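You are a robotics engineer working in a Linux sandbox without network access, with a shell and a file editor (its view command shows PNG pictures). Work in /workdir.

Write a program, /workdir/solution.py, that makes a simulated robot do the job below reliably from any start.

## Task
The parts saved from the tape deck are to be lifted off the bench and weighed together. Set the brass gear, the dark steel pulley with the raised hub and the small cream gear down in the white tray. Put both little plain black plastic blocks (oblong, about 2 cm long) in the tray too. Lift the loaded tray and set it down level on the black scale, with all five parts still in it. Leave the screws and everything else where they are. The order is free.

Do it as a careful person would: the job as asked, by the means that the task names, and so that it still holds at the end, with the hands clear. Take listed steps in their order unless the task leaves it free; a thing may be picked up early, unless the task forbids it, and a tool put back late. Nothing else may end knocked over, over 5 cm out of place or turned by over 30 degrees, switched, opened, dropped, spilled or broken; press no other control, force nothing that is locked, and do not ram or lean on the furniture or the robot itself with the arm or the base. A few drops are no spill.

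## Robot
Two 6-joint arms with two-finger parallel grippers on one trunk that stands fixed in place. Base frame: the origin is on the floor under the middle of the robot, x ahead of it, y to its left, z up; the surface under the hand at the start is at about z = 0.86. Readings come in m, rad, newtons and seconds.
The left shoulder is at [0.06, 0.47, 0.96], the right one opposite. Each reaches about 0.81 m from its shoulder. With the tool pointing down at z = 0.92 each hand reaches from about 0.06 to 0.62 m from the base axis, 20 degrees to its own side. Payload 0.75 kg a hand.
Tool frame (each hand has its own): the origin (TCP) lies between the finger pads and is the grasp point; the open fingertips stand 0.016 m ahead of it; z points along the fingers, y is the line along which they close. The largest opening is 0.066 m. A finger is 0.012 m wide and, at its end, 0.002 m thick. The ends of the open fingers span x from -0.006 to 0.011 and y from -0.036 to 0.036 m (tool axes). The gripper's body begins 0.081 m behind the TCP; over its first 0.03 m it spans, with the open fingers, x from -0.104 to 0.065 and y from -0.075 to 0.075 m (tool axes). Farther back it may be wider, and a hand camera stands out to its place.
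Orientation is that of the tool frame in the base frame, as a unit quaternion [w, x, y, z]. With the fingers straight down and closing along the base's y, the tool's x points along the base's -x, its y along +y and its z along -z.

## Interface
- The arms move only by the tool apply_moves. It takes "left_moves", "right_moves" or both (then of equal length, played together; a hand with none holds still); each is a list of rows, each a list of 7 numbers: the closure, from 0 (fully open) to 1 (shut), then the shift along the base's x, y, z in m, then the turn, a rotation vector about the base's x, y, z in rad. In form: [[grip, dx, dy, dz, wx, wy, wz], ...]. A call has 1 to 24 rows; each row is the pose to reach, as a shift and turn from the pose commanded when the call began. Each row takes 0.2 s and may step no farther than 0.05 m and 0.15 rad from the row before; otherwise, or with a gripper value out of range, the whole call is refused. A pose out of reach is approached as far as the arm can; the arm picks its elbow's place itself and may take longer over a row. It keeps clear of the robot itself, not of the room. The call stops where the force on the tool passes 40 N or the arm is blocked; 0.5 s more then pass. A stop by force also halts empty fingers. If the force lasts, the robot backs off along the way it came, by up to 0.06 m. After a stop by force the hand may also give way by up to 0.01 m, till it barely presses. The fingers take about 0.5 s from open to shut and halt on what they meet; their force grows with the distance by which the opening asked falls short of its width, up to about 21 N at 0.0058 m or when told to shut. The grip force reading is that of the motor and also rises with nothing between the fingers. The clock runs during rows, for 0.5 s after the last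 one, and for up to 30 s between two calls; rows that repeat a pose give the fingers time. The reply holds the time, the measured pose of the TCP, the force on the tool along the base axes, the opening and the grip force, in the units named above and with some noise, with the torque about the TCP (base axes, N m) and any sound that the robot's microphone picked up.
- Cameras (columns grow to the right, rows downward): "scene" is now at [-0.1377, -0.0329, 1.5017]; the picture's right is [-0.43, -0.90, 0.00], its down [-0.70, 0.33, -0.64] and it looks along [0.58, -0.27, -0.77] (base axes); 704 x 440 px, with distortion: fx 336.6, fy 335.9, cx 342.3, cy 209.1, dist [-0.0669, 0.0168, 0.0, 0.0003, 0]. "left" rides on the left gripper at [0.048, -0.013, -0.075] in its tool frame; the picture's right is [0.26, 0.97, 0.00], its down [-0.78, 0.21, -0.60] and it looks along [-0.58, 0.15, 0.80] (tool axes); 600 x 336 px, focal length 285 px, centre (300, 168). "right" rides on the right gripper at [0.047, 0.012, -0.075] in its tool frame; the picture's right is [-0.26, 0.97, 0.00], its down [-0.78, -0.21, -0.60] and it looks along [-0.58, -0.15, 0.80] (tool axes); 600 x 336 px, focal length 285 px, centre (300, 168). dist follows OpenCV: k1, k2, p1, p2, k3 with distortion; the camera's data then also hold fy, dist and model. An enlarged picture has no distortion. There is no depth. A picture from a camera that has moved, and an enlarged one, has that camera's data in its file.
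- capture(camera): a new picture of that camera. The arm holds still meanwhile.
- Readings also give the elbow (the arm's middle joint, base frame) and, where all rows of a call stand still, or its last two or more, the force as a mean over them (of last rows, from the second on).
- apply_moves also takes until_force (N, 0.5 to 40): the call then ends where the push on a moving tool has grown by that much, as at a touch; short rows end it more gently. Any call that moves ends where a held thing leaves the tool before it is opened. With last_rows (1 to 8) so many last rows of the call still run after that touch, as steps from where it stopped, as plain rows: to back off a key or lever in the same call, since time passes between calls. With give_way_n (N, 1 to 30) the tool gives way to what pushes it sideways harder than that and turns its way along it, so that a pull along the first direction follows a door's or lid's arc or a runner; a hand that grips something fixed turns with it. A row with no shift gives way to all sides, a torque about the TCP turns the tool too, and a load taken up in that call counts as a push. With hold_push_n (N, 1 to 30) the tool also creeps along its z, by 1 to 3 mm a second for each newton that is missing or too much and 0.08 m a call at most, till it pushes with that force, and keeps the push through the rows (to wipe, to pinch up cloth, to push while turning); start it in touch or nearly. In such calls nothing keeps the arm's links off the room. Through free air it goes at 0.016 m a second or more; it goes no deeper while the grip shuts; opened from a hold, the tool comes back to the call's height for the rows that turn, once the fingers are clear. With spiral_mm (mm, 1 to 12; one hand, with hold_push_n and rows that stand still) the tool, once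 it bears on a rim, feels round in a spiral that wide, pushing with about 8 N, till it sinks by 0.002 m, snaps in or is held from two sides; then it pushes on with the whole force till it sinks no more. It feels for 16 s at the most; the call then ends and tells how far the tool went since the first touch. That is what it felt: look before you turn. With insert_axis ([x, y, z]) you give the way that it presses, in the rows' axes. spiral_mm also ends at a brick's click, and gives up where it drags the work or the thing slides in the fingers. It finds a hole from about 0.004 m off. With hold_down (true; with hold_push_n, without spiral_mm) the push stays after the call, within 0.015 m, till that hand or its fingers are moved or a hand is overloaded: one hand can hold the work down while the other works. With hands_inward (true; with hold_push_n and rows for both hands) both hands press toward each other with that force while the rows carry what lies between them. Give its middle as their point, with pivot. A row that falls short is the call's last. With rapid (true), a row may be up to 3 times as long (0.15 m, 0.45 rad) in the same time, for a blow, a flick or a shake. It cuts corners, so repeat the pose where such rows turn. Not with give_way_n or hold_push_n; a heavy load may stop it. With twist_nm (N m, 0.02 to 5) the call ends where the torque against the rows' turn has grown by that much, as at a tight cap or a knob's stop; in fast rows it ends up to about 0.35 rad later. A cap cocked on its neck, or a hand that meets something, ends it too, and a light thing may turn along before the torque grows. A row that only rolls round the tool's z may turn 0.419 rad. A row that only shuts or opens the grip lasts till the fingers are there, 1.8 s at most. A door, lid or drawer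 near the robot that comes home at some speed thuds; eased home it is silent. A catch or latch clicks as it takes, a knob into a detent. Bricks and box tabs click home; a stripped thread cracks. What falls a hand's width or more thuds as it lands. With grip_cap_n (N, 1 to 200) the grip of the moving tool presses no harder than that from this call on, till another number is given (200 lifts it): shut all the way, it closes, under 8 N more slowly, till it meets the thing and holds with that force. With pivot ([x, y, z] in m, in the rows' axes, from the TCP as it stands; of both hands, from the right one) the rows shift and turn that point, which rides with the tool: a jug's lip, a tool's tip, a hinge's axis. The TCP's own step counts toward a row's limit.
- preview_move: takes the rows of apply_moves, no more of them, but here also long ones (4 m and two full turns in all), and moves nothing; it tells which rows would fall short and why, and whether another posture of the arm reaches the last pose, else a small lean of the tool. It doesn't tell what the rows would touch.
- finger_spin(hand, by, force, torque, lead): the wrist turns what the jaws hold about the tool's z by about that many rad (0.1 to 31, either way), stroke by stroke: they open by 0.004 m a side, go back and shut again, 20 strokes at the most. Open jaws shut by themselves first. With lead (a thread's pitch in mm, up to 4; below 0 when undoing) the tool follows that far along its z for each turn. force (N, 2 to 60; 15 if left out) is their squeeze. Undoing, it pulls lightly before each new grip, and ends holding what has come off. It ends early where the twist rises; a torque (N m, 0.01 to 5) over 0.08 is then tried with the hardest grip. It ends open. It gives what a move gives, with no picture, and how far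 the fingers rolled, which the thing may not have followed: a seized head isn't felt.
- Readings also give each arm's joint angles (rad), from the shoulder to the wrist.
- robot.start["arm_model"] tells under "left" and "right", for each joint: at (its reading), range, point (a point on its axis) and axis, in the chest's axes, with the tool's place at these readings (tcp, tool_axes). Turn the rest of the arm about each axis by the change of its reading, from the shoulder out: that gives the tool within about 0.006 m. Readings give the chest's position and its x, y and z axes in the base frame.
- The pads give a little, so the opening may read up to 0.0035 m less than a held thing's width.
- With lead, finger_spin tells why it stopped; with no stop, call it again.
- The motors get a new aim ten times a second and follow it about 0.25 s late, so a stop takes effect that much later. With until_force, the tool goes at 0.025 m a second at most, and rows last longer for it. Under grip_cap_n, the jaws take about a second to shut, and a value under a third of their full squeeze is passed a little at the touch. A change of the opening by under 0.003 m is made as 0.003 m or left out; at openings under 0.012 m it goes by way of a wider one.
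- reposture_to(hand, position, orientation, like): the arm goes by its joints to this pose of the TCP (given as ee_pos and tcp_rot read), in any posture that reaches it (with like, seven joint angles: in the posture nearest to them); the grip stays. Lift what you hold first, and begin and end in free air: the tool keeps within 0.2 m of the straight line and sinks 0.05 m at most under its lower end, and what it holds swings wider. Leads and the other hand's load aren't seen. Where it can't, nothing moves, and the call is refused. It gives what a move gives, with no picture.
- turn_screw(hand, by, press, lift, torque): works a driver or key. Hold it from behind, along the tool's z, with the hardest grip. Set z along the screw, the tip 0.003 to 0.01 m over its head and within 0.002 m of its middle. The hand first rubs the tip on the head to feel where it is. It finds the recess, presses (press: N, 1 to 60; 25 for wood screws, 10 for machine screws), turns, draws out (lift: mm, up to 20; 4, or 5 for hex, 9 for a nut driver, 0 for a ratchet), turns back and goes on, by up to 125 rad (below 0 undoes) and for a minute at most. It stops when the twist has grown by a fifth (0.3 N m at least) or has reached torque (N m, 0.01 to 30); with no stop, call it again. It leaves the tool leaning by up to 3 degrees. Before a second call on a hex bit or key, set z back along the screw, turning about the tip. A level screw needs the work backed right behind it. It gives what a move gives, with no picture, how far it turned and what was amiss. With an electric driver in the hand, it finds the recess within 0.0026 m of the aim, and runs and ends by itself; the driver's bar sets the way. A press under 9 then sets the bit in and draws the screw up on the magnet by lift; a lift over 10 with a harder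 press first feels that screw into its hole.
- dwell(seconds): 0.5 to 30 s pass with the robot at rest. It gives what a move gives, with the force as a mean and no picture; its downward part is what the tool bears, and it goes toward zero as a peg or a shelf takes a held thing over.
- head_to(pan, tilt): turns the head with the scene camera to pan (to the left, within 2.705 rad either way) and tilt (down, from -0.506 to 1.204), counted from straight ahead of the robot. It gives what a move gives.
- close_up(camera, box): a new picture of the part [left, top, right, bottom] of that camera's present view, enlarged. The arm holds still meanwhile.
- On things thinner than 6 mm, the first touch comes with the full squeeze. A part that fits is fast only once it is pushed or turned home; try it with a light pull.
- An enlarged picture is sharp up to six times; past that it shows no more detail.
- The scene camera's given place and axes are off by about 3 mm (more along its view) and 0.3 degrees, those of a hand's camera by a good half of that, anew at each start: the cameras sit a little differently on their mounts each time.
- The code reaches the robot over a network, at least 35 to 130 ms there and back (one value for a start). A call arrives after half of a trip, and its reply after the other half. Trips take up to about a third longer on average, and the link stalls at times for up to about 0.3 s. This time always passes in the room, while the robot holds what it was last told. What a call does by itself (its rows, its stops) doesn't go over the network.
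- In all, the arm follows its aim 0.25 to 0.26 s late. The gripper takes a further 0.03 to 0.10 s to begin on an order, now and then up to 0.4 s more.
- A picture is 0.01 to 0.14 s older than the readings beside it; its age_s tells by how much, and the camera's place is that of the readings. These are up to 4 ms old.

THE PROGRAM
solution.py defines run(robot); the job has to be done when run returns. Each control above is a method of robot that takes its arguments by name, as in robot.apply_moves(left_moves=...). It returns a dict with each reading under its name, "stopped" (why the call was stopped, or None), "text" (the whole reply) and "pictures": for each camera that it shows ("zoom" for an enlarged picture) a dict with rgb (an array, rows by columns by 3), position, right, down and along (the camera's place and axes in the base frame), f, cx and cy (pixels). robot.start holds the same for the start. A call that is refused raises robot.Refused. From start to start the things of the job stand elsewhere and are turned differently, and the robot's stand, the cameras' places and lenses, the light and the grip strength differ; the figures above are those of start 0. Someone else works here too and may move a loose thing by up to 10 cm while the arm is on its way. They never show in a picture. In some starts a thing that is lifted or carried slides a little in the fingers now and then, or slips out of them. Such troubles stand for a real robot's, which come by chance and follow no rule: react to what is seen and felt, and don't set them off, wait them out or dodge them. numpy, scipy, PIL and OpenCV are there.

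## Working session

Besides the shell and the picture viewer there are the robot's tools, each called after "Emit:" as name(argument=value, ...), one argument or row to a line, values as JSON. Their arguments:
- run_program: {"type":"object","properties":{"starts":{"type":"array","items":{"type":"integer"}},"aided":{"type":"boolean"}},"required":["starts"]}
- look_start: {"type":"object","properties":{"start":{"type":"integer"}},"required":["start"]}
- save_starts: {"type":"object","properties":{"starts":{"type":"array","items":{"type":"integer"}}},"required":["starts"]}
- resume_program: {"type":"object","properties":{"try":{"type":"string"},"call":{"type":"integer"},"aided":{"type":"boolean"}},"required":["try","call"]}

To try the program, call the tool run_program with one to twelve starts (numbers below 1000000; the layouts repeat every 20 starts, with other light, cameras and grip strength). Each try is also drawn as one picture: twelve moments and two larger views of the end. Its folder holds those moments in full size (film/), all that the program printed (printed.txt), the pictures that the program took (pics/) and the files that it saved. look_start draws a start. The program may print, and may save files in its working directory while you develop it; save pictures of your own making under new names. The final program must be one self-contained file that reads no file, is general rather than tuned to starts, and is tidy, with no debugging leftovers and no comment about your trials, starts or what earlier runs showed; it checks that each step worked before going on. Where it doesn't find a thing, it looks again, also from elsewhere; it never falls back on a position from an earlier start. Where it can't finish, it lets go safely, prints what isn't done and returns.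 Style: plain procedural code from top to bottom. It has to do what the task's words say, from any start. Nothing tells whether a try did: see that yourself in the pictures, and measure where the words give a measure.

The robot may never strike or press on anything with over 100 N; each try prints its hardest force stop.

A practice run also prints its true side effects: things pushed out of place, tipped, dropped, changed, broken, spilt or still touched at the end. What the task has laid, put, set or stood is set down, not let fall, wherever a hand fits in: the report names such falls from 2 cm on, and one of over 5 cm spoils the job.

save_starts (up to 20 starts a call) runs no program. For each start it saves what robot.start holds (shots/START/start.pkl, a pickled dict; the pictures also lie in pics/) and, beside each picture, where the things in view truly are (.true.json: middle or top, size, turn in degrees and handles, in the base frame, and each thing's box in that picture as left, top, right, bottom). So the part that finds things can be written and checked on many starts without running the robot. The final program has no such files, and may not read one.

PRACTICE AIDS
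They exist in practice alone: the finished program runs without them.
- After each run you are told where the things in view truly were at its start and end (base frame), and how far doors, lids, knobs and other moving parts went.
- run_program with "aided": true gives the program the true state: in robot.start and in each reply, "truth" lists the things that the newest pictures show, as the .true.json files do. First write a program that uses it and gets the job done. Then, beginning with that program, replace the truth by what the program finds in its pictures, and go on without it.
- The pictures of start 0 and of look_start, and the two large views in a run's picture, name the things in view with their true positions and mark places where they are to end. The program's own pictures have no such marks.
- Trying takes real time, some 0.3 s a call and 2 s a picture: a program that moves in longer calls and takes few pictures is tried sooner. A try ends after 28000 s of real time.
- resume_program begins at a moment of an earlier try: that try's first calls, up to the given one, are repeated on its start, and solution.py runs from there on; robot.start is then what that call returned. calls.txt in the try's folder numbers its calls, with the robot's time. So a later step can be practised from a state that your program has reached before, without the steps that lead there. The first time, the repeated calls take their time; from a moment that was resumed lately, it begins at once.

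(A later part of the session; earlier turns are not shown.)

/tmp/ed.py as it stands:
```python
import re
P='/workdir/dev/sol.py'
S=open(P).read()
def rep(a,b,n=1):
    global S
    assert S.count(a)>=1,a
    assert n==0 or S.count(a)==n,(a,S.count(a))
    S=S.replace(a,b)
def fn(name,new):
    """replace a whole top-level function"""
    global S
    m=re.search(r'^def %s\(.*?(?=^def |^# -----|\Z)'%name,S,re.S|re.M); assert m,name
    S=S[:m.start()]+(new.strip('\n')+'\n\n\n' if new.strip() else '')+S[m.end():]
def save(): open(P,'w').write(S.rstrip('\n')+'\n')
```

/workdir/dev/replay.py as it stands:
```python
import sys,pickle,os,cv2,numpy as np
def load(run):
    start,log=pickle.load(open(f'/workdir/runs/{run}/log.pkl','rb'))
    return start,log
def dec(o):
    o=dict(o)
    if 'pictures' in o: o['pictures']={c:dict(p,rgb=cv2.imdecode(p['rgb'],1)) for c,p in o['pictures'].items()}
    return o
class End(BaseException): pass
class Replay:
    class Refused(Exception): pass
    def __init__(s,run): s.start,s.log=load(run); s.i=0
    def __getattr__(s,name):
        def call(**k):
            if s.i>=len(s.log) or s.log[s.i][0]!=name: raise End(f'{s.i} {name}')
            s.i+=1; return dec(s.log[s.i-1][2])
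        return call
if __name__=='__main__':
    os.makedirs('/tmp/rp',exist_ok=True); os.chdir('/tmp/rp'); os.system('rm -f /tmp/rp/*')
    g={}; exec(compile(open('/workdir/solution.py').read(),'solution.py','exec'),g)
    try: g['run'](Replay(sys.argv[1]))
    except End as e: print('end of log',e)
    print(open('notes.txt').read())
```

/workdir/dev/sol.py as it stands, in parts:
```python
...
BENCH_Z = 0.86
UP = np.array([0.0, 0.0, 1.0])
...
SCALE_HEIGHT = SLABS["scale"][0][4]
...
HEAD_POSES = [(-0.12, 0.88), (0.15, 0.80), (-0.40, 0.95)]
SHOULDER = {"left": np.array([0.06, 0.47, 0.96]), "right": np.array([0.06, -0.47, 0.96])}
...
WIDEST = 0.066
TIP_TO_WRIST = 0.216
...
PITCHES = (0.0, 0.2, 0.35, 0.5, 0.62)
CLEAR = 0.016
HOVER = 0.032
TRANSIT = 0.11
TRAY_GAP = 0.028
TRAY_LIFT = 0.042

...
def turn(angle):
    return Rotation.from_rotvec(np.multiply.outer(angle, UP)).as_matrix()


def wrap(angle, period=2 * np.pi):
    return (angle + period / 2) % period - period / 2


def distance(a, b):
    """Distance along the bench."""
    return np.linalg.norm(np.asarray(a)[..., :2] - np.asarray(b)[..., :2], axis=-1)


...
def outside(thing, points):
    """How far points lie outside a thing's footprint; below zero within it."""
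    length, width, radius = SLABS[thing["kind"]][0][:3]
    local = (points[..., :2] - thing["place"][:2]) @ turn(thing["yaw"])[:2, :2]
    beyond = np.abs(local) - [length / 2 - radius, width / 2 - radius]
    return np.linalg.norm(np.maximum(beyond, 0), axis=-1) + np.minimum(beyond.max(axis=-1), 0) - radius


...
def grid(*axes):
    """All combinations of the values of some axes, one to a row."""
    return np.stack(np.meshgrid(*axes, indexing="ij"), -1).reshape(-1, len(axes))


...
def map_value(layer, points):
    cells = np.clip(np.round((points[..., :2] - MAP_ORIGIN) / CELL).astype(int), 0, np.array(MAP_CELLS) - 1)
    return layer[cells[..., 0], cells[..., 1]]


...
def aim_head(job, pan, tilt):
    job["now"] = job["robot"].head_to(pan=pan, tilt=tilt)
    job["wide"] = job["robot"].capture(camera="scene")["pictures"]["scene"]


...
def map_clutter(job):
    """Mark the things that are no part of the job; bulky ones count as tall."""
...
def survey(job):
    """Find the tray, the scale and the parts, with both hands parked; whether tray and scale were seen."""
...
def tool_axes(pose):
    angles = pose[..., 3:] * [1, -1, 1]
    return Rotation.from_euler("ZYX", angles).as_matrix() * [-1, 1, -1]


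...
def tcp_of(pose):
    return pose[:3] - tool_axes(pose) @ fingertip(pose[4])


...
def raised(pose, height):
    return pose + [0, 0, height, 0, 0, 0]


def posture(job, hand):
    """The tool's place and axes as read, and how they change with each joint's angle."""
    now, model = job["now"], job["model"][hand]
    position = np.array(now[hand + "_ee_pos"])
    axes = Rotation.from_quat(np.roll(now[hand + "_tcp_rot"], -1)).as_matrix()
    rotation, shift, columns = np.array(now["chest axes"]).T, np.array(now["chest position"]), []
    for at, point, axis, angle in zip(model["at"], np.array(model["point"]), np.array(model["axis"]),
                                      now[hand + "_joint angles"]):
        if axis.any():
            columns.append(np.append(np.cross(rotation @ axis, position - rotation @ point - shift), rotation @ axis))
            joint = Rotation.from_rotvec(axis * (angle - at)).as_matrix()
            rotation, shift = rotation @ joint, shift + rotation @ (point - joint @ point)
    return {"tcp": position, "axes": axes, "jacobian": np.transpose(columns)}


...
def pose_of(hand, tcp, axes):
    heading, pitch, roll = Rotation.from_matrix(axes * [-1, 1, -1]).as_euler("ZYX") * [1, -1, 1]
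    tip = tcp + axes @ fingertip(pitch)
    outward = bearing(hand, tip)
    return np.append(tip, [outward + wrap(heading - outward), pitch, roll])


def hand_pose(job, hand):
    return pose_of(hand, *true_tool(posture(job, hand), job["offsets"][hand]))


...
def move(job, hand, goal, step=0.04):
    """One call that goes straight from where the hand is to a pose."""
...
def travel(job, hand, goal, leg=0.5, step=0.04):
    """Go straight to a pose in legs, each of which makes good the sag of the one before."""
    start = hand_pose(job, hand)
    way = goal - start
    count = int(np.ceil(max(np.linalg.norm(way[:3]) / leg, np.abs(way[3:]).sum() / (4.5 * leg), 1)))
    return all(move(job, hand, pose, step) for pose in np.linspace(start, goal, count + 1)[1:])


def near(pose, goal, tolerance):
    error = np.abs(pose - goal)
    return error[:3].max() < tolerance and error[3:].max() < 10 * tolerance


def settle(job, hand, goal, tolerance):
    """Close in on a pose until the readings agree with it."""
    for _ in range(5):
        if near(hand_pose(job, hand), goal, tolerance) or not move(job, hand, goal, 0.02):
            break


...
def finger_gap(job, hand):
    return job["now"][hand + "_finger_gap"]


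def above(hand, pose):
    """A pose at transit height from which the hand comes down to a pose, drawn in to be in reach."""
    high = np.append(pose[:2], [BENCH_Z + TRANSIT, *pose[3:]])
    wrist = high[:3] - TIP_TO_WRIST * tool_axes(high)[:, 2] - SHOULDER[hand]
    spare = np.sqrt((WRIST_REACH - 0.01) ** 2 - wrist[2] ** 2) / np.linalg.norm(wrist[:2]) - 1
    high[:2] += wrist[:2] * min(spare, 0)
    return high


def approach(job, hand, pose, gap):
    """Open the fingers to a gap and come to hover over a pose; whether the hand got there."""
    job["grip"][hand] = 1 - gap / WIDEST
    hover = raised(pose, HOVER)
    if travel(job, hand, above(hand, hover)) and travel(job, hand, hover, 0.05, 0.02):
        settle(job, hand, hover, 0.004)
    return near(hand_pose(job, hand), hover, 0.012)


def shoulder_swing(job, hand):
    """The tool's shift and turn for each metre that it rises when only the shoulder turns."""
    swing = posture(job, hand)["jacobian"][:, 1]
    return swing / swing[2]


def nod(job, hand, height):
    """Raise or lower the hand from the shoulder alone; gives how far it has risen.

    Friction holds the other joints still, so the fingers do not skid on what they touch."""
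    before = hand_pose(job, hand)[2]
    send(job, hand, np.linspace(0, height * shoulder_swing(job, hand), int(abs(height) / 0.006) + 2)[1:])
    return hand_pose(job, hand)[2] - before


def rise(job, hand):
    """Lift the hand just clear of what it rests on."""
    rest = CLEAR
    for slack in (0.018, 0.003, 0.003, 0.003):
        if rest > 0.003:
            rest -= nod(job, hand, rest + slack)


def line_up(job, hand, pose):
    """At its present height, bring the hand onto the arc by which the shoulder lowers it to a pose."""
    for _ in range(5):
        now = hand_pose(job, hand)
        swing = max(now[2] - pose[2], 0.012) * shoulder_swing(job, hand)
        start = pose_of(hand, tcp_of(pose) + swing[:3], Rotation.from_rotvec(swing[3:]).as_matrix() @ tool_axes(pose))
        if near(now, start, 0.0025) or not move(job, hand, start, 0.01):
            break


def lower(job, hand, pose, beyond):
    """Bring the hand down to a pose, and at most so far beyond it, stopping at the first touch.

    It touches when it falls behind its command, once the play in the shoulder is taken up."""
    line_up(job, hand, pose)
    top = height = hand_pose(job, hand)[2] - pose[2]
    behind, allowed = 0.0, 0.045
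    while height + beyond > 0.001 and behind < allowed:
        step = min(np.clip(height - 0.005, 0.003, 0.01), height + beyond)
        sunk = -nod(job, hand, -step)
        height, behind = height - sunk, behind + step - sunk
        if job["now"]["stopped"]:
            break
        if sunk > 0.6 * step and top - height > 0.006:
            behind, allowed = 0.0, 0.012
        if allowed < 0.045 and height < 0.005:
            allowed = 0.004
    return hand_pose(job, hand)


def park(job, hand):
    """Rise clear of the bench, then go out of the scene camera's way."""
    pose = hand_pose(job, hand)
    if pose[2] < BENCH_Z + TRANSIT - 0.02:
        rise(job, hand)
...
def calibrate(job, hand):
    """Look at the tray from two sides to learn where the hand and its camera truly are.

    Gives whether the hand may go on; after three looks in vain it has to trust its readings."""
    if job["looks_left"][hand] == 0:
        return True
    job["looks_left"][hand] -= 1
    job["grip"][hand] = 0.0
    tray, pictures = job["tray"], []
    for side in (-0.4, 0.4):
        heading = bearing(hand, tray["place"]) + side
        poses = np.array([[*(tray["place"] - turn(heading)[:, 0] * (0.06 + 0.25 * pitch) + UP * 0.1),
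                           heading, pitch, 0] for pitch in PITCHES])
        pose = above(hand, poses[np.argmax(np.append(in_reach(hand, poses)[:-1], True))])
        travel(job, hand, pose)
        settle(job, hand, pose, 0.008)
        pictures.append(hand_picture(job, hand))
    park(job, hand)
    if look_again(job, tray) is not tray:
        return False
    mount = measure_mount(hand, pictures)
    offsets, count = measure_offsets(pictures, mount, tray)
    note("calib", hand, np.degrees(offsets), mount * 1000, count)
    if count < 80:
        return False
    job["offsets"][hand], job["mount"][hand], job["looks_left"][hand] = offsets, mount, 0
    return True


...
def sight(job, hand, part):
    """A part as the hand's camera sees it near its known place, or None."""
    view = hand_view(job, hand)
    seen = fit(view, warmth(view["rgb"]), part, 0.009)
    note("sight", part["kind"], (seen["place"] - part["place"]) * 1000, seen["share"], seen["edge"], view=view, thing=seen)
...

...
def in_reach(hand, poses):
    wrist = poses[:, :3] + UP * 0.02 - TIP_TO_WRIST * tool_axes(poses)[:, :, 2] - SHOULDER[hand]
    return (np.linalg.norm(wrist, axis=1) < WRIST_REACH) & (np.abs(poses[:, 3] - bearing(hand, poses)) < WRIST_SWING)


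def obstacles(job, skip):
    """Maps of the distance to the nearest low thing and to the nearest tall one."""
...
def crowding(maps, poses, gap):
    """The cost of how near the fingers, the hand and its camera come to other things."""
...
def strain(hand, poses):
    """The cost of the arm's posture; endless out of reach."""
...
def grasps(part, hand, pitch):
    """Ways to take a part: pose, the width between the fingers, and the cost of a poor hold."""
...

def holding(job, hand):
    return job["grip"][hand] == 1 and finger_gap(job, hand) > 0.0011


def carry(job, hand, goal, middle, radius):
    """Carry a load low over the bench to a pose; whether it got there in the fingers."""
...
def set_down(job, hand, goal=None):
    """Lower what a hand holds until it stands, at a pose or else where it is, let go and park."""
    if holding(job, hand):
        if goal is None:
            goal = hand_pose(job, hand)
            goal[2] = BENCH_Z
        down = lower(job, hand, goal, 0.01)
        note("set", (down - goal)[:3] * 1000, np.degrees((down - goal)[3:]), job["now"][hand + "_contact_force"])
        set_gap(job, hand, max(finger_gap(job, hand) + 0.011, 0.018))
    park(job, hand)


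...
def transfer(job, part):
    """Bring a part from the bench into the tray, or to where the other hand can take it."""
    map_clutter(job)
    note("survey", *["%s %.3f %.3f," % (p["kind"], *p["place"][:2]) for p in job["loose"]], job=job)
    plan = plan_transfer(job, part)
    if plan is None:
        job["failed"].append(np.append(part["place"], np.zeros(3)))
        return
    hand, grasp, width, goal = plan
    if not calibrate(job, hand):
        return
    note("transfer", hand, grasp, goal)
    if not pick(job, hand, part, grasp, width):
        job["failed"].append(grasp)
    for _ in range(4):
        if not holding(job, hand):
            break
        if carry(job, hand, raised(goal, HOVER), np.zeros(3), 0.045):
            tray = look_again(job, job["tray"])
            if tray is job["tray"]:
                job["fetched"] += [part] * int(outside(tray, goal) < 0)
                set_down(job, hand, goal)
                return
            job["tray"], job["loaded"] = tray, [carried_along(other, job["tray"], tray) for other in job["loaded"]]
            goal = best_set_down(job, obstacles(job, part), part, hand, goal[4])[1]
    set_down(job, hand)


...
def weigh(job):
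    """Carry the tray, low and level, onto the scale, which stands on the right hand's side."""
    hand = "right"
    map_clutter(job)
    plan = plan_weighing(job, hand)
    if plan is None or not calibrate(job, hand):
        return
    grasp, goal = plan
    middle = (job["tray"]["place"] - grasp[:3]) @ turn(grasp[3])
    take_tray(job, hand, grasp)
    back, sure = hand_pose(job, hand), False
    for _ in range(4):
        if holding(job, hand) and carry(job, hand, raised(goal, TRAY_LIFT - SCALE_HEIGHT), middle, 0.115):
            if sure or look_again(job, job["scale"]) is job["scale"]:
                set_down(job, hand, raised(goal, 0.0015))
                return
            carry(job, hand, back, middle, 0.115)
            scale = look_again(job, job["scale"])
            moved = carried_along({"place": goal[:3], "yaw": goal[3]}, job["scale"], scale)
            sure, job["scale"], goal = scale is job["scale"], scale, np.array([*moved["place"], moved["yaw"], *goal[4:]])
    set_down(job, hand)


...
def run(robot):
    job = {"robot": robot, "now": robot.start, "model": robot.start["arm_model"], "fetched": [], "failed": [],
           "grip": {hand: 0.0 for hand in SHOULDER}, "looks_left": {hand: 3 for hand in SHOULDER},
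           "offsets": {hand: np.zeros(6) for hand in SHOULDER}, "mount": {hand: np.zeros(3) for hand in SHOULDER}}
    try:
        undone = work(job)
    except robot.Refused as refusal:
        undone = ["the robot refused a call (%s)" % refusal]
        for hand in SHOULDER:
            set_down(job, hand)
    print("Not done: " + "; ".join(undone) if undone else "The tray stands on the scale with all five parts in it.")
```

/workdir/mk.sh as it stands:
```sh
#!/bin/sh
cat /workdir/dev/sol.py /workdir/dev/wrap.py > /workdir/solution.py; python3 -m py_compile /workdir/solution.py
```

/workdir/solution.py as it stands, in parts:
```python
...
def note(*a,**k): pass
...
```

```bash
cd /workdir && python3 - <<'E'
exec(open('/tmp/ed.py').read())
rep('''def posture(job, hand):''','''def wrist_from_shoulder(hand, pose):
    return pose[..., :3] - TIP_TO_WRIST * tool_axes(pose)[..., 2] - SHOULDER[hand]


def swung(hand, pose, height):
    """A pose once the shoulder alone has raised it by a height."""
    axis = np.cross(wrist_from_shoulder(hand, pose), UP)
    swing = Rotation.from_rotvec(axis * height / np.cross(axis, pose[:3] - SHOULDER[hand])[2]).as_matrix()
    return pose_of(hand, SHOULDER[hand] + swing @ (tcp_of(pose) - SHOULDER[hand]), swing @ tool_axes(pose))


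def posture(job, hand):''')
rep('''    wrist = high[:3] - TIP_TO_WRIST * tool_axes(high)[:, 2] - SHOULDER[hand]
''','''    wrist = wrist_from_shoulder(hand, high)
''')
rep('''    wrist = poses[:, :3] + UP * 0.02 - TIP_TO_WRIST * tool_axes(poses)[:, :, 2] - SHOULDER[hand]
''','''    wrist = wrist_from_shoulder(hand, raised(poses, 0.01))
''')
fn('send','''
def send(job, hand, rows, **options):
    """Play rows of shifts and turns at the hand's present opening; whether they ran to their end."""
    rows = [[float(1 - job["gap"][hand] / WIDEST), *map(float, row)] for row in rows]
    job["now"] = job["robot"].apply_moves(**{hand + "_moves": rows}, **options)
    return job["now"]["stopped"] is None
''')
fn('set_gap','''
def set_gap(job, hand, gap, force=200):
    job["gap"][hand] = np.clip(gap, 0, WIDEST)
    send(job, hand, np.zeros((2, 6)), grip_cap_n=force)
''')
rep('''    return job["now"][hand + "_finger_gap"]
''','''    return job["now"][hand + "_finger_gap"]


def holding(job, hand):
    """Whether something keeps the fingers from closing as far as they were told to."""
    return finger_gap(job, hand) > job["gap"][hand] + 0.0008
''')
S=S.replace('''def holding(job, hand):
    return job["grip"][hand] == 1 and finger_gap(job, hand) > 0.0011


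''','')
rep('''    job["grip"][hand] = 1 - gap / WIDEST
    hover = raised(pose, HOVER)
''','''    job["gap"][hand] = gap
    hover = swung(hand, pose, HOVER)
''')
rep('job["grip"][hand] = 0.0','job["gap"][hand] = WIDEST',2)
rep('''"grip": {hand: 0.0 for hand in SHOULDER}''','''"gap": {hand: WIDEST for hand in SHOULDER}''')
fn('shoulder_swing','')
fn('nod','''
def nod(job, hand, height):
    """Raise or lower the hand from the shoulder alone; gives how far it has risen.

    Friction holds the other joints still, so the fingers do not skid on what they touch."""
    before, swing = hand_pose(job, hand)[2], posture(job, hand)["jacobian"][:, 1]
    send(job, hand, np.linspace(0, swing * height / swing[2], int(abs(height) / 0.006) + 2)[1:])
    return hand_pose(job, hand)[2] - before
''')
fn('rise','''
def rise(job, hand, height):
    """Lift the hand off what it rests on."""
    for slack in (0.01, 0.003, 0.003, 0.003):
        if height > 0.003:
            height -= nod(job, hand, height + slack)
''')
fn('line_up','''
def line_up(job, hand, pose):
    """At its present height, bring the hand onto the arc by which the shoulder lowers it to a pose."""
    for _ in range(5):
        now = hand_pose(job, hand)
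        start = swung(hand, pose, max(now[2] - pose[2], CLEAR))
        if near(now, start, 0.0025) or not move(job, hand, start, 0.01):
            break
''')
fn('lower','''
def lower(job, hand, pose, beyond):
    """Bring the hand down to a pose, and at most so far beyond it, to rest lightly on what it meets.

    It has met something when it falls behind its command although the shoulder was under way."""
    line_up(job, hand, pose)
    start, height = job["now"][hand + "_joint angles"][1], hand_pose(job, hand)[2] - pose[2]
    slack, behind = 0.045, 0.0
    while height + beyond > 0.001 and slack > 0 and behind < (0.004 if height < 0.005 else 0.012):
        under_way = job["now"][hand + "_joint angles"][1] - start > 0.004
        step = min(np.clip(height + 0.001, 0.003, 0.01), height + beyond)
        sunk = -nod(job, hand, -step)
        height -= sunk
        if job["now"]["stopped"]:
            return hand_pose(job, hand)
        if under_way:
            behind = 0.0 if sunk > 0.0015 else behind + step - sunk
        else:
            slack -= step - sunk
    for relief in (behind + 0.002, 0.003, 0.003):
        if nod(job, hand, relief) > 0.0005:
            break
    return hand_pose(job, hand)
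''')
rep('''        rise(job, hand)
        travel(job, hand, raised(above(hand, pose), 0.01), step=0.025)''','''        rise(job, hand, 0.02)
        travel(job, hand, raised(above(hand, pose), 0.01), step=0.025)''')
fn('pick','''
def pinch(job, hand, part, width):
    """Close on a part; whether it is held. A hard squeeze would shoot a light block away."""
    if part["kind"] == "block":
        for short in (0.004, 0.007):
            if not holding(job, hand):
                set_gap(job, hand, width - short, force=GENTLE)
    else:
        set_gap(job, hand, 0.0)
    note("gap", finger_gap(job, hand), width, job["now"][hand + "_gripper_force"])
    return holding(job, hand) and -0.007 < finger_gap(job, hand) - width < 0.005


def pick(job, hand, part, grasp, width):
    """Take a part off the bench by its sides; whether it is in the fingers afterwards."""
    seen = sight(job, hand, part) if approach(job, hand, grasp, width + 0.022) else None
    for _ in range(3):
        if seen is None:
            break
        aim = np.array([*seen["place"], grasp[3] + seen["yaw"] - part["yaw"], *grasp[4:]])
        down = lower(job, hand, aim, 0.008)
        note("down", (down - aim)[:3] * 1000, np.degrees((down - aim)[3:]))
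        seen = None if job["now"]["stopped"] or down[2] > BENCH_Z + 0.016 else sight(job, hand, seen)
        if seen is not None and np.all(np.abs((seen["place"] - down[:3]) @ turn(down[3])) < [0.0035, 0.005, 0.0045]):
            if pinch(job, hand, part, width):
                rise(job, hand, HOVER)
                return holding(job, hand)
            set_gap(job, hand, width + 0.022)
            break
        rise(job, hand, CLEAR)
    return False
''')
rep('''carry(job, hand, raised(goal, HOVER), np.zeros(3), 0.045)''','''carry(job, hand, swung(hand, goal, HOVER), np.zeros(3), 0.045)''')
rep('''carry(job, hand, raised(goal, TRAY_LIFT - SCALE_HEIGHT), middle, 0.115)''','''carry(job, hand, swung(hand, goal, TRAY_LIFT - SCALE_HEIGHT), middle, 0.115)''')
rep('''    rise(job, hand)
    settle(job, hand, raised(grasp, BENCH_Z + TRAY_LIFT - tray["place"][2]), 0.004)
''','''    rise(job, hand, CLEAR)
    settle(job, hand, raised(grasp, BENCH_Z + TRAY_LIFT - tray["place"][2]), 0.004)
''')
rep('''TRAY_GAP = 0.028
''','''GENTLE = 6
TRAY_GAP = 0.028
''')
rep(', job["now"][hand + "_contact_force"])',')',0)
save()
E
cat > dev/stress.py <<'E'

# ---- stress test of block picks
def work(job):
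    rng=np.random.default_rng(int(abs(job['now']['left_ee_pos'][0])*1e4))
    for hand in SHOULDER: park(job,hand)
    aim_head(job,*HEAD_POSES[0]); survey(job); map_clutter(job)
    def truth(pos):
        T=[t for t in job['now'].get('truth',[]) if t['name']=='catch block']
        return min(T,key=lambda t:distance(t['centre'],pos)) if T else None
    tally={}
    for part in [p for p in job['loose'] if p['kind']=='block']:
        hand=min(SHOULDER,key=lambda h:distance(part['place'],SHOULDER[h])); calibrate(job,hand); maps=obstacles(job,part)
        for k in range(14):
            lengthwise=k%2; ways=[]
            for pitch in PITCHES:
                for pose,width,cost in grasps(part,hand,pitch):
                    if (width>0.012)==lengthwise and abs(wrap(pose[3]-part['yaw'],np.pi/2))<0.1:
                        ways.append((strain(hand,pose[None])[0]+crowding(maps,pose[None],width+0.02)[0]+rng.uniform(0,1.5),pose,width))
            cost,grasp,width=min(ways,key=lambda w:w[0])
            if cost>12: continue
            ok=pick(job,hand,part,grasp,width); p=hand_pose(job,hand); t=truth(p)
            name='b%d%s'%(round(t['size'][1]*1000) if t else 0,'L' if lengthwise else 'X')
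            note('RESULT',name,ok,'pitch %.2f'%grasp[4],'gap %.1f'%(finger_gap(job,hand)*1000),'f',job['now'][hand+'_gripper_force'],t and t['tilt'],t and round(distance(t['centre'],p)*1000))
            tally.setdefault(name,[0,0])[0 if ok else 1]+=1
            if ok:
                spots=grid(np.arange(0.3,0.62,0.01),np.arange(-0.2,0.2,0.01),[BENCH_Z])
                spots=spots[(map_value(maps[0],spots)>0.035)&(outside(job['tray'],spots)>0.03)&(distance(spots,p)<0.05)]
                goals=np.array([[*s,grasp[3]+rng.uniform(-.5,.5),grasp[4],0] for s in list(spots)+[part['place']]*5]); goals=goals[in_reach(hand,goals)]
                goal=goals[rng.integers(len(goals))] if len(goals) else grasp
                if carry(job,hand,swung(hand,goal,HOVER),np.zeros(3),0.045):
                    down=lower(job,hand,goal,0.01); note('set',(down-goal)[:3]*1000)
                    set_gap(job,hand,max(finger_gap(job,hand)+0.011,0.018)); rise(job,hand,HOVER)
                    part.update(place=np.append(down[:2],BENCH_Z),yaw=part['yaw']+down[3]-grasp[3]); continue
                note('LOST')
            park(job,hand); old=[p for p in job['loose'] if p['kind']=='block' and p is not part]; survey(job)
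            new=[p for p in job['loose'] if p['kind']=='block' and distance(p['place'],part['place'])<0.06]
            if not new: break
            part.update(min(new,key=lambda p:distance(p['place'],part['place'])))
        park(job,hand)
    return [str(tally)]
E
./mk.sh && cat dev/stress.py >> solution.py && python3 -m py_compile solution.py && python3 - <<'E'
exec(open('/workdir/dev/sol.py').read())
for p in ([.45,-.05,.86,.8,.35,0],[.3,-.3,.88,-.8,0,0]): p=np.array(p); print(np.round(swung('right',p,.032)-p,4))
E
```

```text
[ 0.0029  0.0032  0.032  -0.0006  0.0558  0.0016]
[ 0.0056  0.0041  0.0324 -0.0009  0.0167  0.1075]
```

Emit:
run_program(
  starts=[218,219,211,212],
  aided=true,
)

```text
start 218: the program ran to its end; ended at 833 s after 734 calls; force stops 0; side effects: none; picture: runs/015_start218/film.png
truly, at the start (base frame, m): brass gear middle [0.324, 0.211, 0.866], turned 78.0 degrees; drip tray top [0.362, -0.034, 0.863], turned -76.0 degrees; drive pulley middle [0.454, 0.285, 0.867], turned 172.0 degrees; nylon pinion middle [0.509, 0.189, 0.866], turned -8.0 degrees; catch block middle [0.549, -0.152, 0.864], turned 90.0 degrees; drip tray middle [0.362, -0.034, 0.868], turned -76.0 degrees; catch block middle [0.482, -0.039, 0.864], turned 12.0 degrees; parts scale middle [0.36, -0.312, 0.869], turned 137.0 degrees; parts scale tare button middle [0.378, -0.211, 0.879], slid to -0.0 (shut 0.0, open 0.002); wire basket middle [0.43, 0.4, 0.894], turned -90.0 degrees; stripped tape transport middle [0.565, 0.1, 0.868], turned -87.0 degrees; sponge middle [0.56, 0.38, 0.876]; channel bracket middle [0.609, 0.019, 0.864], turned -81.0 degrees; 4.5 x 6 mm washer screw middle [0.597, -0.067, 0.866], turned -127.0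 degrees; universal joint middle [0.606, -0.091, 0.867], turned 86.0 degrees; 5 x 6 mm washer screw middle [0.603, -0.058, 0.865], turned -167.0 degrees
truly, at the end (base frame, m): brass gear middle [0.324, 0.211, 0.866], turned 78.0 degrees; drip tray top [0.362, -0.034, 0.863], turned -76.0 degrees; drive pulley middle [0.454, 0.285, 0.867], turned 172.0 degrees; nylon pinion middle [0.509, 0.189, 0.866], turned -8.0 degrees; catch block middle [0.491, -0.143, 0.864], turned 147.0 degrees; drip tray middle [0.362, -0.034, 0.868], turned -76.0 degrees; catch block middle [0.48, -0.026, 0.864], turned -27.0 degrees; parts scale middle [0.36, -0.312, 0.869], turned 137.0 degrees; wire basket middle [0.43, 0.4, 0.894], turned -90.0 degrees; felt oil applicator middle [0.33, -0.66, 0.886], turned -90.0 degrees; bath start key middle [0.548, 0.565, 0.901], slid to -0.0 (shut 0.0, open 0.002); tin of oiled felt middle [0.43, -0.705, 0.866], turned -90.0 degrees; flat screwdriver middle [0.525, -0.63, 0.875], turned -87.0 degrees; parts scale tare button middle [0.378, -0.211, 0.879], slid to -0.0 (shut 0.0, open 0.002); sponge middle [0.56, 0.38, 0.876]; jug of deionised water middle [0.39, 0.82, 0.994], turned 0.0 degrees
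truly, parts that move: parts scale tare button slides from 0 (shut) to 2 (open) mm: -0 at the start, -0 to -0 on the way, -0 at the end; bath start key slides from 0 (shut) to 2 (open) mm: -0 at the start, -0 to -0 on the way, -0 at the end; bath timer turns from -45 (shut) to 45 (open) degrees: 0 at the start, 0 to 0 on the way, 0 at the end; input selector turns from -55 (shut) to 55 (open) degrees: -55 at the start, -55 to -55 on the way, -55 at the end; volume knob turns from -135 (shut) to 135 (open) degrees: -135 at the start, -135 to -135 on the way, -135 at the end; test key slides from 0 (shut) to 2 (open) mm: -0 at the start, -0 to -0 on the way, -0 at the end; joint yoke turns from -40 (shut) to 40 (open) degrees: 2.2 at the start, 2.2 to 2.2 on the way, 2.2 at the end; outer nylon roller turns from 0 (shut) to 360 (open) degrees: -0 at the start, -0 to -0 on the way, -0 at the end
Not done: {'b12X': [1, 0], 'b12L': [4, 3], 'b9X': [5, 0], 'b9L': [7, 0]}

start 219: the program ran to its end; ended at 430 s after 385 calls; force stops 0; side effects: none; picture: runs/015_start219/film.png
truly, at the start (base frame, m): brass gear middle [0.381, 0.132, 0.866], turned -170.0 degrees; drip tray top [0.379, -0.091, 0.863], turned 176.0 degrees; drive pulley middle [0.502, 0.152, 0.867], turned -68.0 degrees; nylon pinion middle [0.29, 0.105, 0.866], turned 115.0 degrees; catch block middle [0.513, -0.038, 0.864], turned 28.0 degrees; drip tray middle [0.379, -0.091, 0.868], turned 176.0 degrees; catch block middle [0.536, -0.121, 0.864], turned -168.0 degrees; parts scale middle [0.39, -0.316, 0.869], turned 9.0 degrees; parts scale tare button middle [0.457, -0.393, 0.879], slid to -0.0 (shut 0.0, open 0.002); 4.5 x 6 mm washer screw middle [0.597, -0.117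, 0.866], turned -127.0 degrees; universal joint middle [0.606, -0.141, 0.867], turned 86.0 degrees; stripped tape transport middle [0.565, 0.05, 0.868], turned -87.0 degrees; 5 x 6 mm washer screw middle [0.603, -0.108, 0.865], turned -167.0 degrees; joint yoke middle [0.619, -0.147, 0.867], turned to 2.2 degrees (shut -40.0, open 40.0); wire basket middle [0.43, 0.35, 0.894], turned -90.0 degrees; channel bracket middle [0.609, -0.031, 0.864], turned -81.0 degrees
truly, at the end (base frame, m): brass gear middle [0.381, 0.132, 0.866], turned -170.0 degrees; drip tray top [0.379, -0.091, 0.863], turned 176.0 degrees; drive pulley middle [0.502, 0.152, 0.867], turned -68.0 degrees; nylon pinion middle [0.29, 0.105, 0.866], turned 115.0 degrees; catch block middle [0.474, 0.039, 0.864], turned 25.0 degrees; drip tray middle [0.379, -0.091, 0.868], turned 176.0 degrees; catch block middle [0.518, -0.058, 0.864], turned -147.0 degrees; parts scale middle [0.39, -0.316, 0.869], turned 9.0 degrees; felt oil applicator middle [0.33, -0.71, 0.886], turned -90.0 degrees; wire basket middle [0.43, 0.35, 0.894], turned -90.0 degrees; parts scale tare button middle [0.457, -0.393, 0.879], slid to -0.0 (shut 0.0, open 0.002); jug of deionised water middle [0.39, 0.77, 0.994], turned 0.0 degrees; bath start key middle [0.548, 0.515, 0.901], slid to -0.0 (shut 0.0, open 0.002); bath timer middle [0.542, 0.61, 0.895], turned to 0.0 degrees (shut -45.0, open 45.0); bath lid middle [0.618, 0.56, 0.992], turned to -0.0 degrees (shut 0.0, open 100.0); tin of oiled felt middle [0.43, -0.755, 0.866], turned -90.0 degrees
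truly, parts that move: parts scale tare button slides from 0 (shut) to 2 (open) mm: -0 at the start, -0 to -0 on the way, -0 at the end; joint yoke turns from -40 (shut) to 40 (open) degrees: 2.2 at the start, 2.2 to 2.2 on the way, 2.2 at the end; bath start key slides from 0 (shut) to 2 (open) mm: -0 at the start, -0 to -0 on the way, -0 at the end; bath timer turns from -45 (shut) to 45 (open) degrees: 0 at the start, 0 to 0 on the way, 0 at the end; bath lid turns from 0 (shut) to 100 (open) degrees: -0 at the start, -0 to -0 on the way, -0 at the end; input selector turns from -55 (shut) to 55 (open) degrees: -55 at the start, -55 to -55 on the way, -55 at the end
Not done: {'b9X': [0, 1], 'b12X': [6, 0], 'b12L': [3, 1]}

start 211: the program ran to its end; ended at 969 s after 842 calls; force stops 0; side effects: none; picture: runs/015_start211/film.png
truly, at the start (base frame, m): brass gear middle [0.258, 0.11, 0.866], turned 13.0 degrees; drip tray top [0.277, -0.097, 0.863], turned -84.0 degrees; drive pulley middle [0.394, 0.178, 0.867], turned -176.0 degrees; nylon pinion middle [0.465, 0.174, 0.866], turned 27.0 degrees; catch block middle [0.434, -0.082, 0.864], turned -98.0 degrees; drip tray middle [0.277, -0.097, 0.868], turned -84.0 degrees; catch block middle [0.398, -0.062, 0.864], turned 135.0 degrees; parts scale middle [0.313, -0.424, 0.869], turned -11.0 degrees; push rivet middle [0.524, -0.144, 0.863], turned -37.0 degrees; 3.5 x 10 mm tapping screw middle [0.517, -0.079, 0.862], turned 167.0 degrees; 3 x 10 mm flange screw middle [0.535, -0.173, 0.863], turned 41.0 degrees; thin panel nut middle [0.539, -0.148, 0.861], turned -72.0 degrees; 4.5 x 6 mm washer screw middle [0.547, -0.117, 0.866], turned -127.0 degrees; 3.5 x 8 mm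 mushroom head screw middle [0.549, -0.153, 0.863], turned -58.0 degrees; universal joint middle [0.556, -0.141, 0.867], turned 86.0 degrees; 3.5 x 4 mm flange screw middle [0.548, -0.103, 0.864], turned -90.0 degrees
truly, at the end (base frame, m): brass gear middle [0.258, 0.11, 0.866], turned 13.0 degrees; drip tray top [0.277, -0.097, 0.863], turned -84.0 degrees; drive pulley middle [0.394, 0.178, 0.867], turned -176.0 degrees; nylon pinion middle [0.465, 0.174, 0.866], turned 27.0 degrees; catch block middle [0.371, -0.029, 0.864], turned -78.0 degrees; drip tray middle [0.277, -0.097, 0.868], turned -84.0 degrees; catch block middle [0.371, 0.032, 0.864], turned 146.0 degrees; parts scale middle [0.313, -0.424, 0.869], turned -11.0 degrees; parts scale tare button middle [0.35, -0.519, 0.879], slid to -0.0 (shut 0.0, open 0.002); wire basket middle [0.38, 0.35, 0.894], turned -90.0 degrees; felt oil applicator middle [0.28, -0.71, 0.886], turned -90.0 degrees; bath start key middle [0.498, 0.515, 0.901], slid to -0.0 (shut 0.0, open 0.002); jug of deionised water middle [0.34, 0.77, 0.994], turned 0.0 degrees; bath timer middle [0.492, 0.61, 0.895], turned to 0.0 degrees (shut -45.0, open 45.0); bath lid middle [0.568, 0.56, 0.992], turned to -0.0 degrees (shut 0.0, open 100.0); input selector middle [0.525, -0.57, 0.891], turned to -55.0 degrees (shut -55.0, open 55.0)
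truly, parts that move: bath start key slides from 0 (shut) to 2 (open) mm: -0 at the start, -0 to -0 on the way, -0 at the end; parts scale tare button slides from 0 (shut) to 2 (open) mm: -0 at the start, -0 to -0 on the way, -0 at the end; bath timer turns from -45 (shut) to 45 (open) degrees: 0 at the start, 0 to 0 on the way, 0 at the end; bath lid turns from 0 (shut) to 100 (open) degrees: -0 at the start, -0 to -0 on the way, -0 at the end; input selector turns from -55 (shut) to 55 (open) degrees: -55 at the start, -55 to -55 on the way, -55 at the end
Not done: {'b12X': [4, 0], 'b12L': [6, 0], 'b9X': [7, 0], 'b9L': [7, 0]}

start 212: the program ran to its end; ended at 1066 s after 970 calls; force stops 0; side effects: none; picture: runs/015_start212/film.png
truly, at the start (base frame, m): brass gear middle [0.253, 0.136, 0.866], turned -129.0 degrees; drip tray top [0.303, -0.093, 0.863], turned -169.0 degrees; drive pulley middle [0.375, 0.182, 0.867], turned -54.0 degrees; nylon pinion middle [0.394, 0.116, 0.866], turned -9.0 degrees; catch block middle [0.453, -0.102, 0.864], turned 140.0 degrees; drip tray middle [0.303, -0.093, 0.868], turned -169.0 degrees; catch block middle [0.324, 0.05, 0.864], turned 128.0 degrees; parts scale middle [0.331, -0.404, 0.869], turned -9.0 degrees; stripped tape transport middle [0.515, 0.05, 0.868], turned -87.0 degrees; wire basket middle [0.38, 0.35, 0.894], turned -90.0 degrees; 4.5 x 6 mm washer screw middle [0.547, -0.117, 0.866], turned -127.0 degrees; channel bracket middle [0.559, -0.031, 0.864], turned -81.0 degrees; universal joint middle [0.556, -0.141, 0.867], turned 86.0 degrees; 5 x 6 mm washer screw middle [0.553, -0.108, 0.865], turned -167.0 degrees; sponge middle [0.51, 0.33, 0.876]; joint yoke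 middle [0.569, -0.147, 0.867], turned to 2.2 degrees (shut -40.0, open 40.0)
truly, at the end (base frame, m): brass gear middle [0.253, 0.136, 0.866], turned -129.0 degrees; drip tray top [0.303, -0.093, 0.863], turned -169.0 degrees; drive pulley middle [0.375, 0.182, 0.867], turned -54.0 degrees; nylon pinion middle [0.394, 0.116, 0.866], turned -9.0 degrees; catch block middle [0.477, -0.157, 0.864], turned 115.0 degrees; drip tray middle [0.303, -0.093, 0.868], turned -169.0 degrees; catch block middle [0.303, 0.014, 0.864], turned 167.0 degrees; parts scale middle [0.331, -0.404, 0.869], turned -9.0 degrees; parts scale tare button middle [0.372, -0.497, 0.879], slid to -0.0 (shut 0.0, open 0.002); wire basket middle [0.38, 0.35, 0.894], turned -90.0 degrees; felt oil applicator middle [0.28, -0.71, 0.886], turned -90.0 degrees; bath start key middle [0.498, 0.515, 0.901], slid to -0.0 (shut 0.0, open 0.002); bath lid middle [0.568, 0.56, 0.992], turned to -0.0 degrees (shut 0.0, open 100.0); bath timer middle [0.492, 0.61, 0.895], turned to 0.0 degrees (shut -45.0, open 45.0); input selector middle [0.525, -0.57, 0.891], turned to -55.0 degrees (shut -55.0, open 55.0); flat screwdriver middle [0.475, -0.68, 0.875], turned -87.0 degrees
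truly, parts that move: joint yoke turns from -40 (shut) to 40 (open) degrees: 2.2 at the start, 2.2 to 2.2 on the way, 2.2 at the end; bath start key slides from 0 (shut) to 2 (open) mm: -0 at the start, -0 to -0 on the way, -0 at the end; bath timer turns from -45 (shut) to 45 (open) degrees: 0 at the start, 0 to 0 on the way, 0 at the end; bath lid turns from 0 (shut) to 100 (open) degrees: -0 at the start, -0 to -0 on the way, -0 at the end; parts scale tare button slides from 0 (shut) to 2 (open) mm: -0 at the start, -0 to -0 on the way, -0 at the end; input selector turns from -55 (shut) to 55 (open) degrees: -55 at the start, -55 to -55 on the way, -55 at the end; volume knob turns from -135 (shut) to 135 (open) degrees: -135 at the start, -135 to -135 on the way, -135 at the end
Not done: {'b12X': [7, 0], 'b12L': [6, 1], 'b9X': [7, 0], 'b9L': [7, 0]}
```

```bash
cd /workdir && grep -B4 -h "RESULT.*False" runs/015_*/notes.txt | grep -v "^--" | grep -vE "in tray|\] set" | cut -c1-105; grep -c LOST runs/015_*/notes.txt; cat runs/015_*/notes.txt | grep "RESULT.*True" | awk '{k=$3; s[k]=s[k] sprintf(" %s/%d/%s",$8,$10,$11)} END{for(k in s) print k,s[k]}'; cat runs/015_*/notes.txt | grep -c "\] down"
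```

```text
[372] gap 0.008 0.0095 7.7
[374] RESULT b12X True pitch 0.50 gap 8.0 f 7.6 31 8
[396] sight block [ 4.5 -0.1  0. ] 0.3906 0.3936
[396] RESULT b12L False pitch 0.00 gap 38.9 f 0.2 0 8
[180] sight block [-0.422  0.141  0.   ] 0.5 0.4194
[190] down [ 2.67   2.175 -1.279] [ 0.15   0.291 -0.009]
[191] sight block [-0.281  0.984  0.   ] 0.3594 0.3666
[193] RESULT b12L False pitch 0.20 gap 38.0 f 0.2 0 5
[208] sight block [-0.6 -7.   0. ] 0.4062 0.4415
[221] down [-1.642 -1.838 -1.227] [-0.067 -0.322  0.11 ]
[222] sight block [-0.563  2.25   0.   ] 0.375 0.3356
[224] RESULT b12L False pitch 0.20 gap 38.0 f 0.1 0 9
[241] sight block [-1.  -7.6  0. ] 0.4375 0.4446
[251] down [-3.324  0.452 -0.703] [0.06  0.001 0.032]
[252] sight block [-1.688  2.391  0.   ] 0.3906 0.3378
[254] RESULT b12L False pitch 0.35 gap 38.0 f 0.1 0 8
[18] calib right [ 2.   0.4 -0.3 -4.4 -0.6  1.8] [ 2.   0.6 -4.4] 218
[23] sight block [ -5.8 -13.8   0. ] 0.375 0.1964
[23] RESULT b9X False pitch 0.35 gap 31.0 f 0 0 30
[274] STOPPED stopped in row 7 (right hand): the held thing left the tool; the commanded pose is now the 
[276] RESULT b12L True pitch 0.62 gap 13.6 f 0.1 0 18
[296] sight block [10.4 -3.1  0. ] 0.09375 0.1283
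[296] RESULT b12L False pitch 0.50 gap 38.6 f 0.1 0 30
runs/015_start211/notes.txt:0
runs/015_start212/notes.txt:0
runs/015_start218/notes.txt:0
runs/015_start219/notes.txt:0
b12X  7.8/7/29 7.8/6/27 7.3/16/24 9.1/5/64 8.6/13/54 7.8/8/26 7.8/4/25 7.7/8/23 7.4/19/22 8.0/7/31 7.4/25/25 7.6/6/19 7.8/7/25 7.8/4/26 7.0/14/20 7.8/3/24 7.8/4/23 7.2/19/24
b9X  8.8/9/4 8.8/8/4 8.8/11/4 8.6/13/5 8.6/15/4 8.6/16/3 8.3/15/5 8.5/20/4 9.0/4/4 8.5/19/4 8.8/10/5 8.5/19/4 8.5/20/4 8.5/19/4 8.3/14/3 8.6/6/4 8.6/9/3 8.9/7/3 8.3/16/3
b12L  15.3/6/4 15.3/5/4 15.6/5/3 15.1/5/3 15.3/6/3 15.6/5/3 15.4/5/3 15.5/5/3 15.2/6/3 15.4/7/3 15.5/3/4 15.4/7/4 14.9/6/3 14.9/5/3 15.2/5/3 14.9/5/3 15.4/5/3 15.1/6/3 13.6/0/0
b9L  16.4/4/3 16.4/5/4 16.4/3/4 16.4/5/4 16.4/3/4 16.4/5/3 16.4/6/4 16.3/6/4 16.3/8/4 16.6/5/4 16.5/5/4 16.2/7/4 16.3/6/4 16.5/5/4 15.8/6/3 15.8/6/4 16.5/4/3 16.5/6/4 16.5/3/4 16.2/6/4 16.5/5/4
81
```

```bash
cd /workdir && ls runs/015_start219/v2[5-9]*sight* | tr '\n' ' '; python3 dev/trace.py 015_start219 268-277 | cut -c1-105; python3 - <<'E'
import cv2,numpy as np,glob
F=['218/v180','218/v191','218/v208','218/v222','218/v241','218/v252','212/v396','219/v023']+[f.split('start')[1][:8] for f in sorted(glob.glob('/workdir/runs/015_start219/v2[5-9]*sight*'))]
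ims=[]
for f in F[:12]:
    im=cv2.imread('/workdir/runs/015_start%s_sight.jpg'%f)
    im=np.uint8(255*(im[20:190,200:400]/255.)**0.6); im=cv2.resize(im,None,fx=2,fy=2,interpolation=cv2.INTER_CUBIC); cv2.putText(im,f,(4,330),0,.6,(255,255,0),2); ims.append(im)
while len(ims)%4: ims.append(ims[0]*0)
cv2.imwrite('/tmp/t.png',np.vstack([np.hstack(ims[i:i+4]) for i in range(0,len(ims),4)]))
E
```

```text
runs/015_start219/v257_sight.jpg runs/015_start219/v272_sight.jpg runs/015_start219/v296_sight.jpg 268 r 1 g0.42 cmd [-0.3 -0.2 -3. ] got [ 0.1  0.  -0.1] z 10.1 F [-9.4, -8.7, 10.7] gap 38.3  
269 r 2 g0.42 cmd [0.9 0.5 7.9] got [0.1 0.  0. ] z 10.1 F [-6.1, -5.6, 7.4] gap 38.3  
270 r 1 g0.42 cmd [0.3 0.2 3. ] got [ 1.1  0.8 -0.2] z 9.9 F [6.5, 2.7, 4.5] gap 38.0  
271 r 1 g0.42 cmd [0.3 0.2 3. ] got [ 0.1 -0.1 -0.1] z 9.8 F [-1.4, -0.9, 2.7] gap 38.0  
272 capture
273 r 2 g0.81 cmd [0. 0. 0.] got [-1.7  0.5  0.1] z 9.9 F [-0.7, -0.4, 2.6] gap 15.7  {'grip_cap_n': 6}
274 r 8 g0.81 cmd [ 4.6  2.7 42. ] got [0.5 0.1 8.5] z 18.4 F [-4.0, -0.6, -1.0] gap 13.6 stopped in row 
275 r 5 g0.81 cmd [ 2.5  1.5 26.5] got [0.3 0.  8.5] z 26.9 F [9.1, 5.0, -5.8] gap 13.6  
276 r 4 g0.81 cmd [ 1.5  0.9 18. ] got [ 2.8  1.5 17.3] z 44.2 F [2.4, 2.3, -7.8] gap 13.6  
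277 r 3 g0.81 cmd [ 8.9 30.1 -1.1] got [ 8.9 29.6 19.4] z 63.6 F [-16.7, -11.8, -1.4] gap 13.6  
```

View /tmp/t.png

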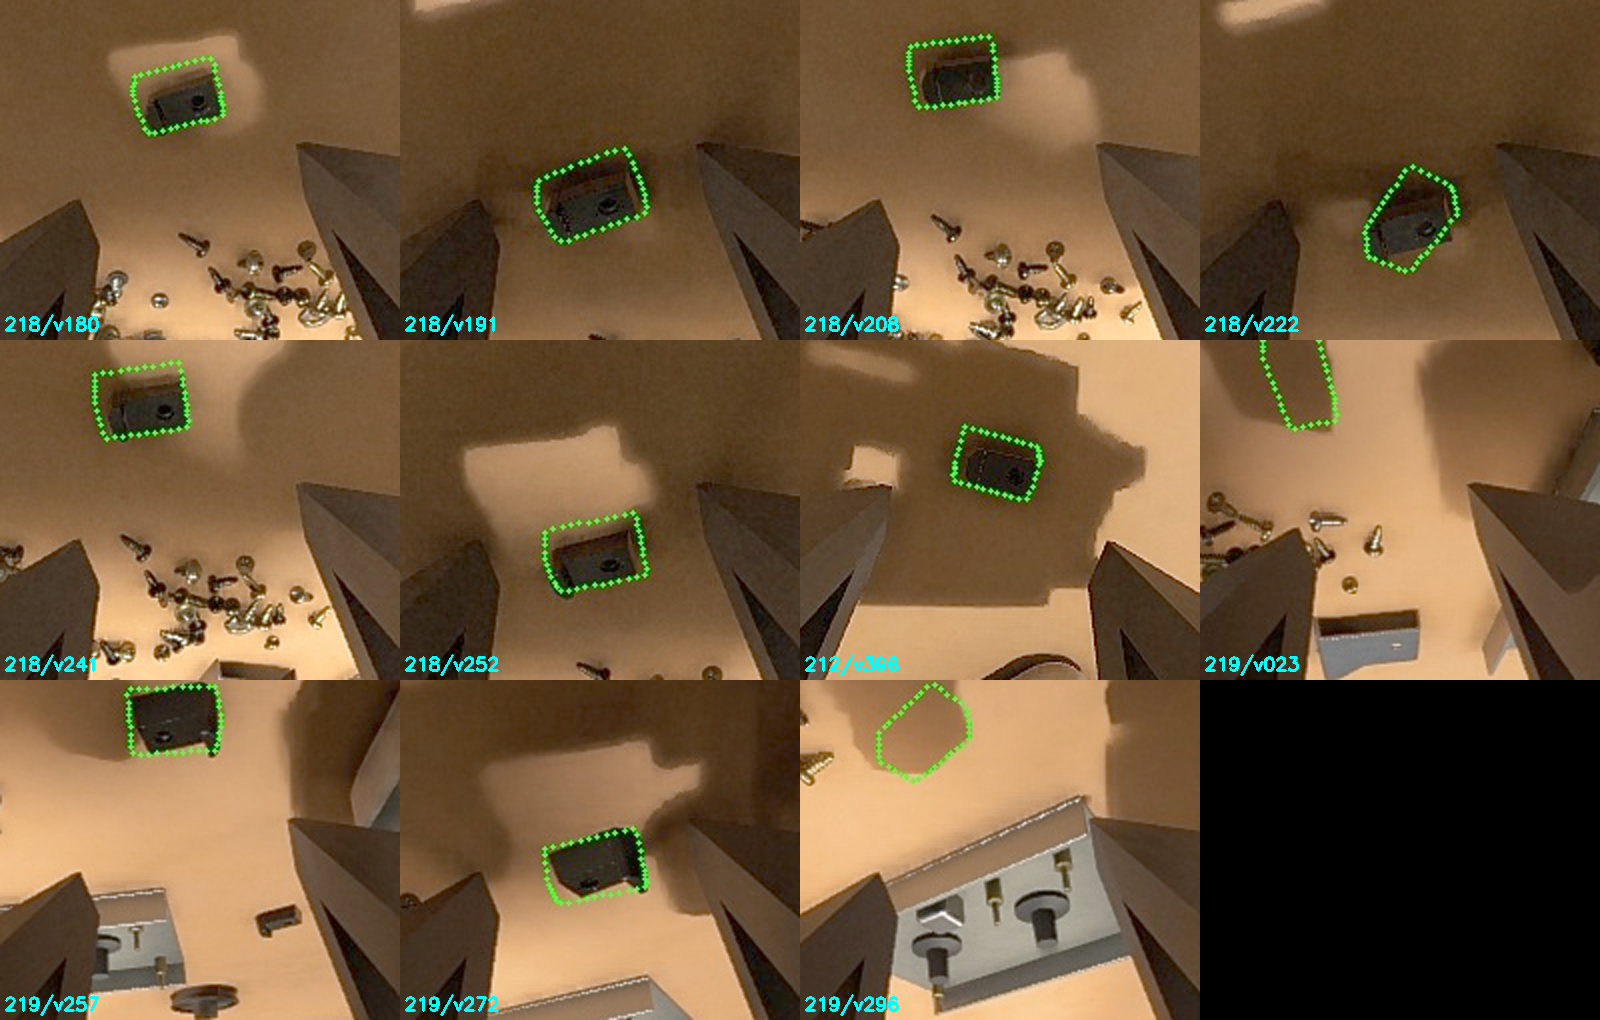

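```bash
cd /workdir && cat > dev/sights.py <<'E'
"""collect (view, part, truth) of all sightings by replaying runs with their own program"""
import sys; sys.path.insert(0,'/workdir/dev')
from replay import *
os.makedirs('/workdir/dev/sights',exist_ok=True)
for r in sys.argv[1:]:
    os.makedirs('/tmp/rp_'+r,exist_ok=True); os.chdir('/tmp/rp_'+r)
    g={}; exec(compile(open(f'/workdir/runs/{r}/solution.py').read(),'solution.py','exec'),g)
    R=Replay(r); out=[]; old=g['sight']; hv=g['hand_view']; last=[None]
    def hand_view(job,hand): last[0]=hv(job,hand); return last[0]
    def sight(job,hand,part):
        s=old(job,hand,part); v=dict(last[0]); v['rgb']=cv2.imencode('.png',v['rgb'])[1]
        out.append((r,R.i,v,dict(part),g['hand_pose'](job,hand),R.log[R.i-1][2].get('truth'))); return s
    g.update(sight=sight,hand_view=hand_view,note=lambda *a,**k:None)
    try: g['_run'](R)
    except End as e: print('end',r,e)
    pickle.dump(out,open(f'/workdir/dev/sights/{r}.pkl','wb')); print(r,len(out))
E
export OMP_NUM_THREADS=1 OPENBLAS_NUM_THREADS=1; (python3 dev/sights.py 015_start211 015_start218 009_start20{2,} 2>&1 | tail -3; python3 dev/sights.py 009_start21{0,1,2} 2>&1 | tail -3) & python3 dev/sights.py 015_start212 015_start219 009_start21{4,7,8,9} 2>&1 | tail -6; wait
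```

```text
    g={}; exec(compile(open(f'/workdir/runs/{r}/solution.py').read(),'solution.py','exec'),g)
                       ~~~~^^^^^^^^^^^^^^^^^^^^^^^^^^^^^^^^^^
FileNotFoundError: [Errno 2] No such file or directory: '/workdir/runs/009_start20/solution.py'
009_start211 10
The tray stands on the scale with all five parts in it.
009_start212 12
Not done: a block is not seen in the tray
009_start217 10
Not done: a block is not seen in the tray
009_start218 14
Not done: a block is not seen in the tray
009_start219 10
```

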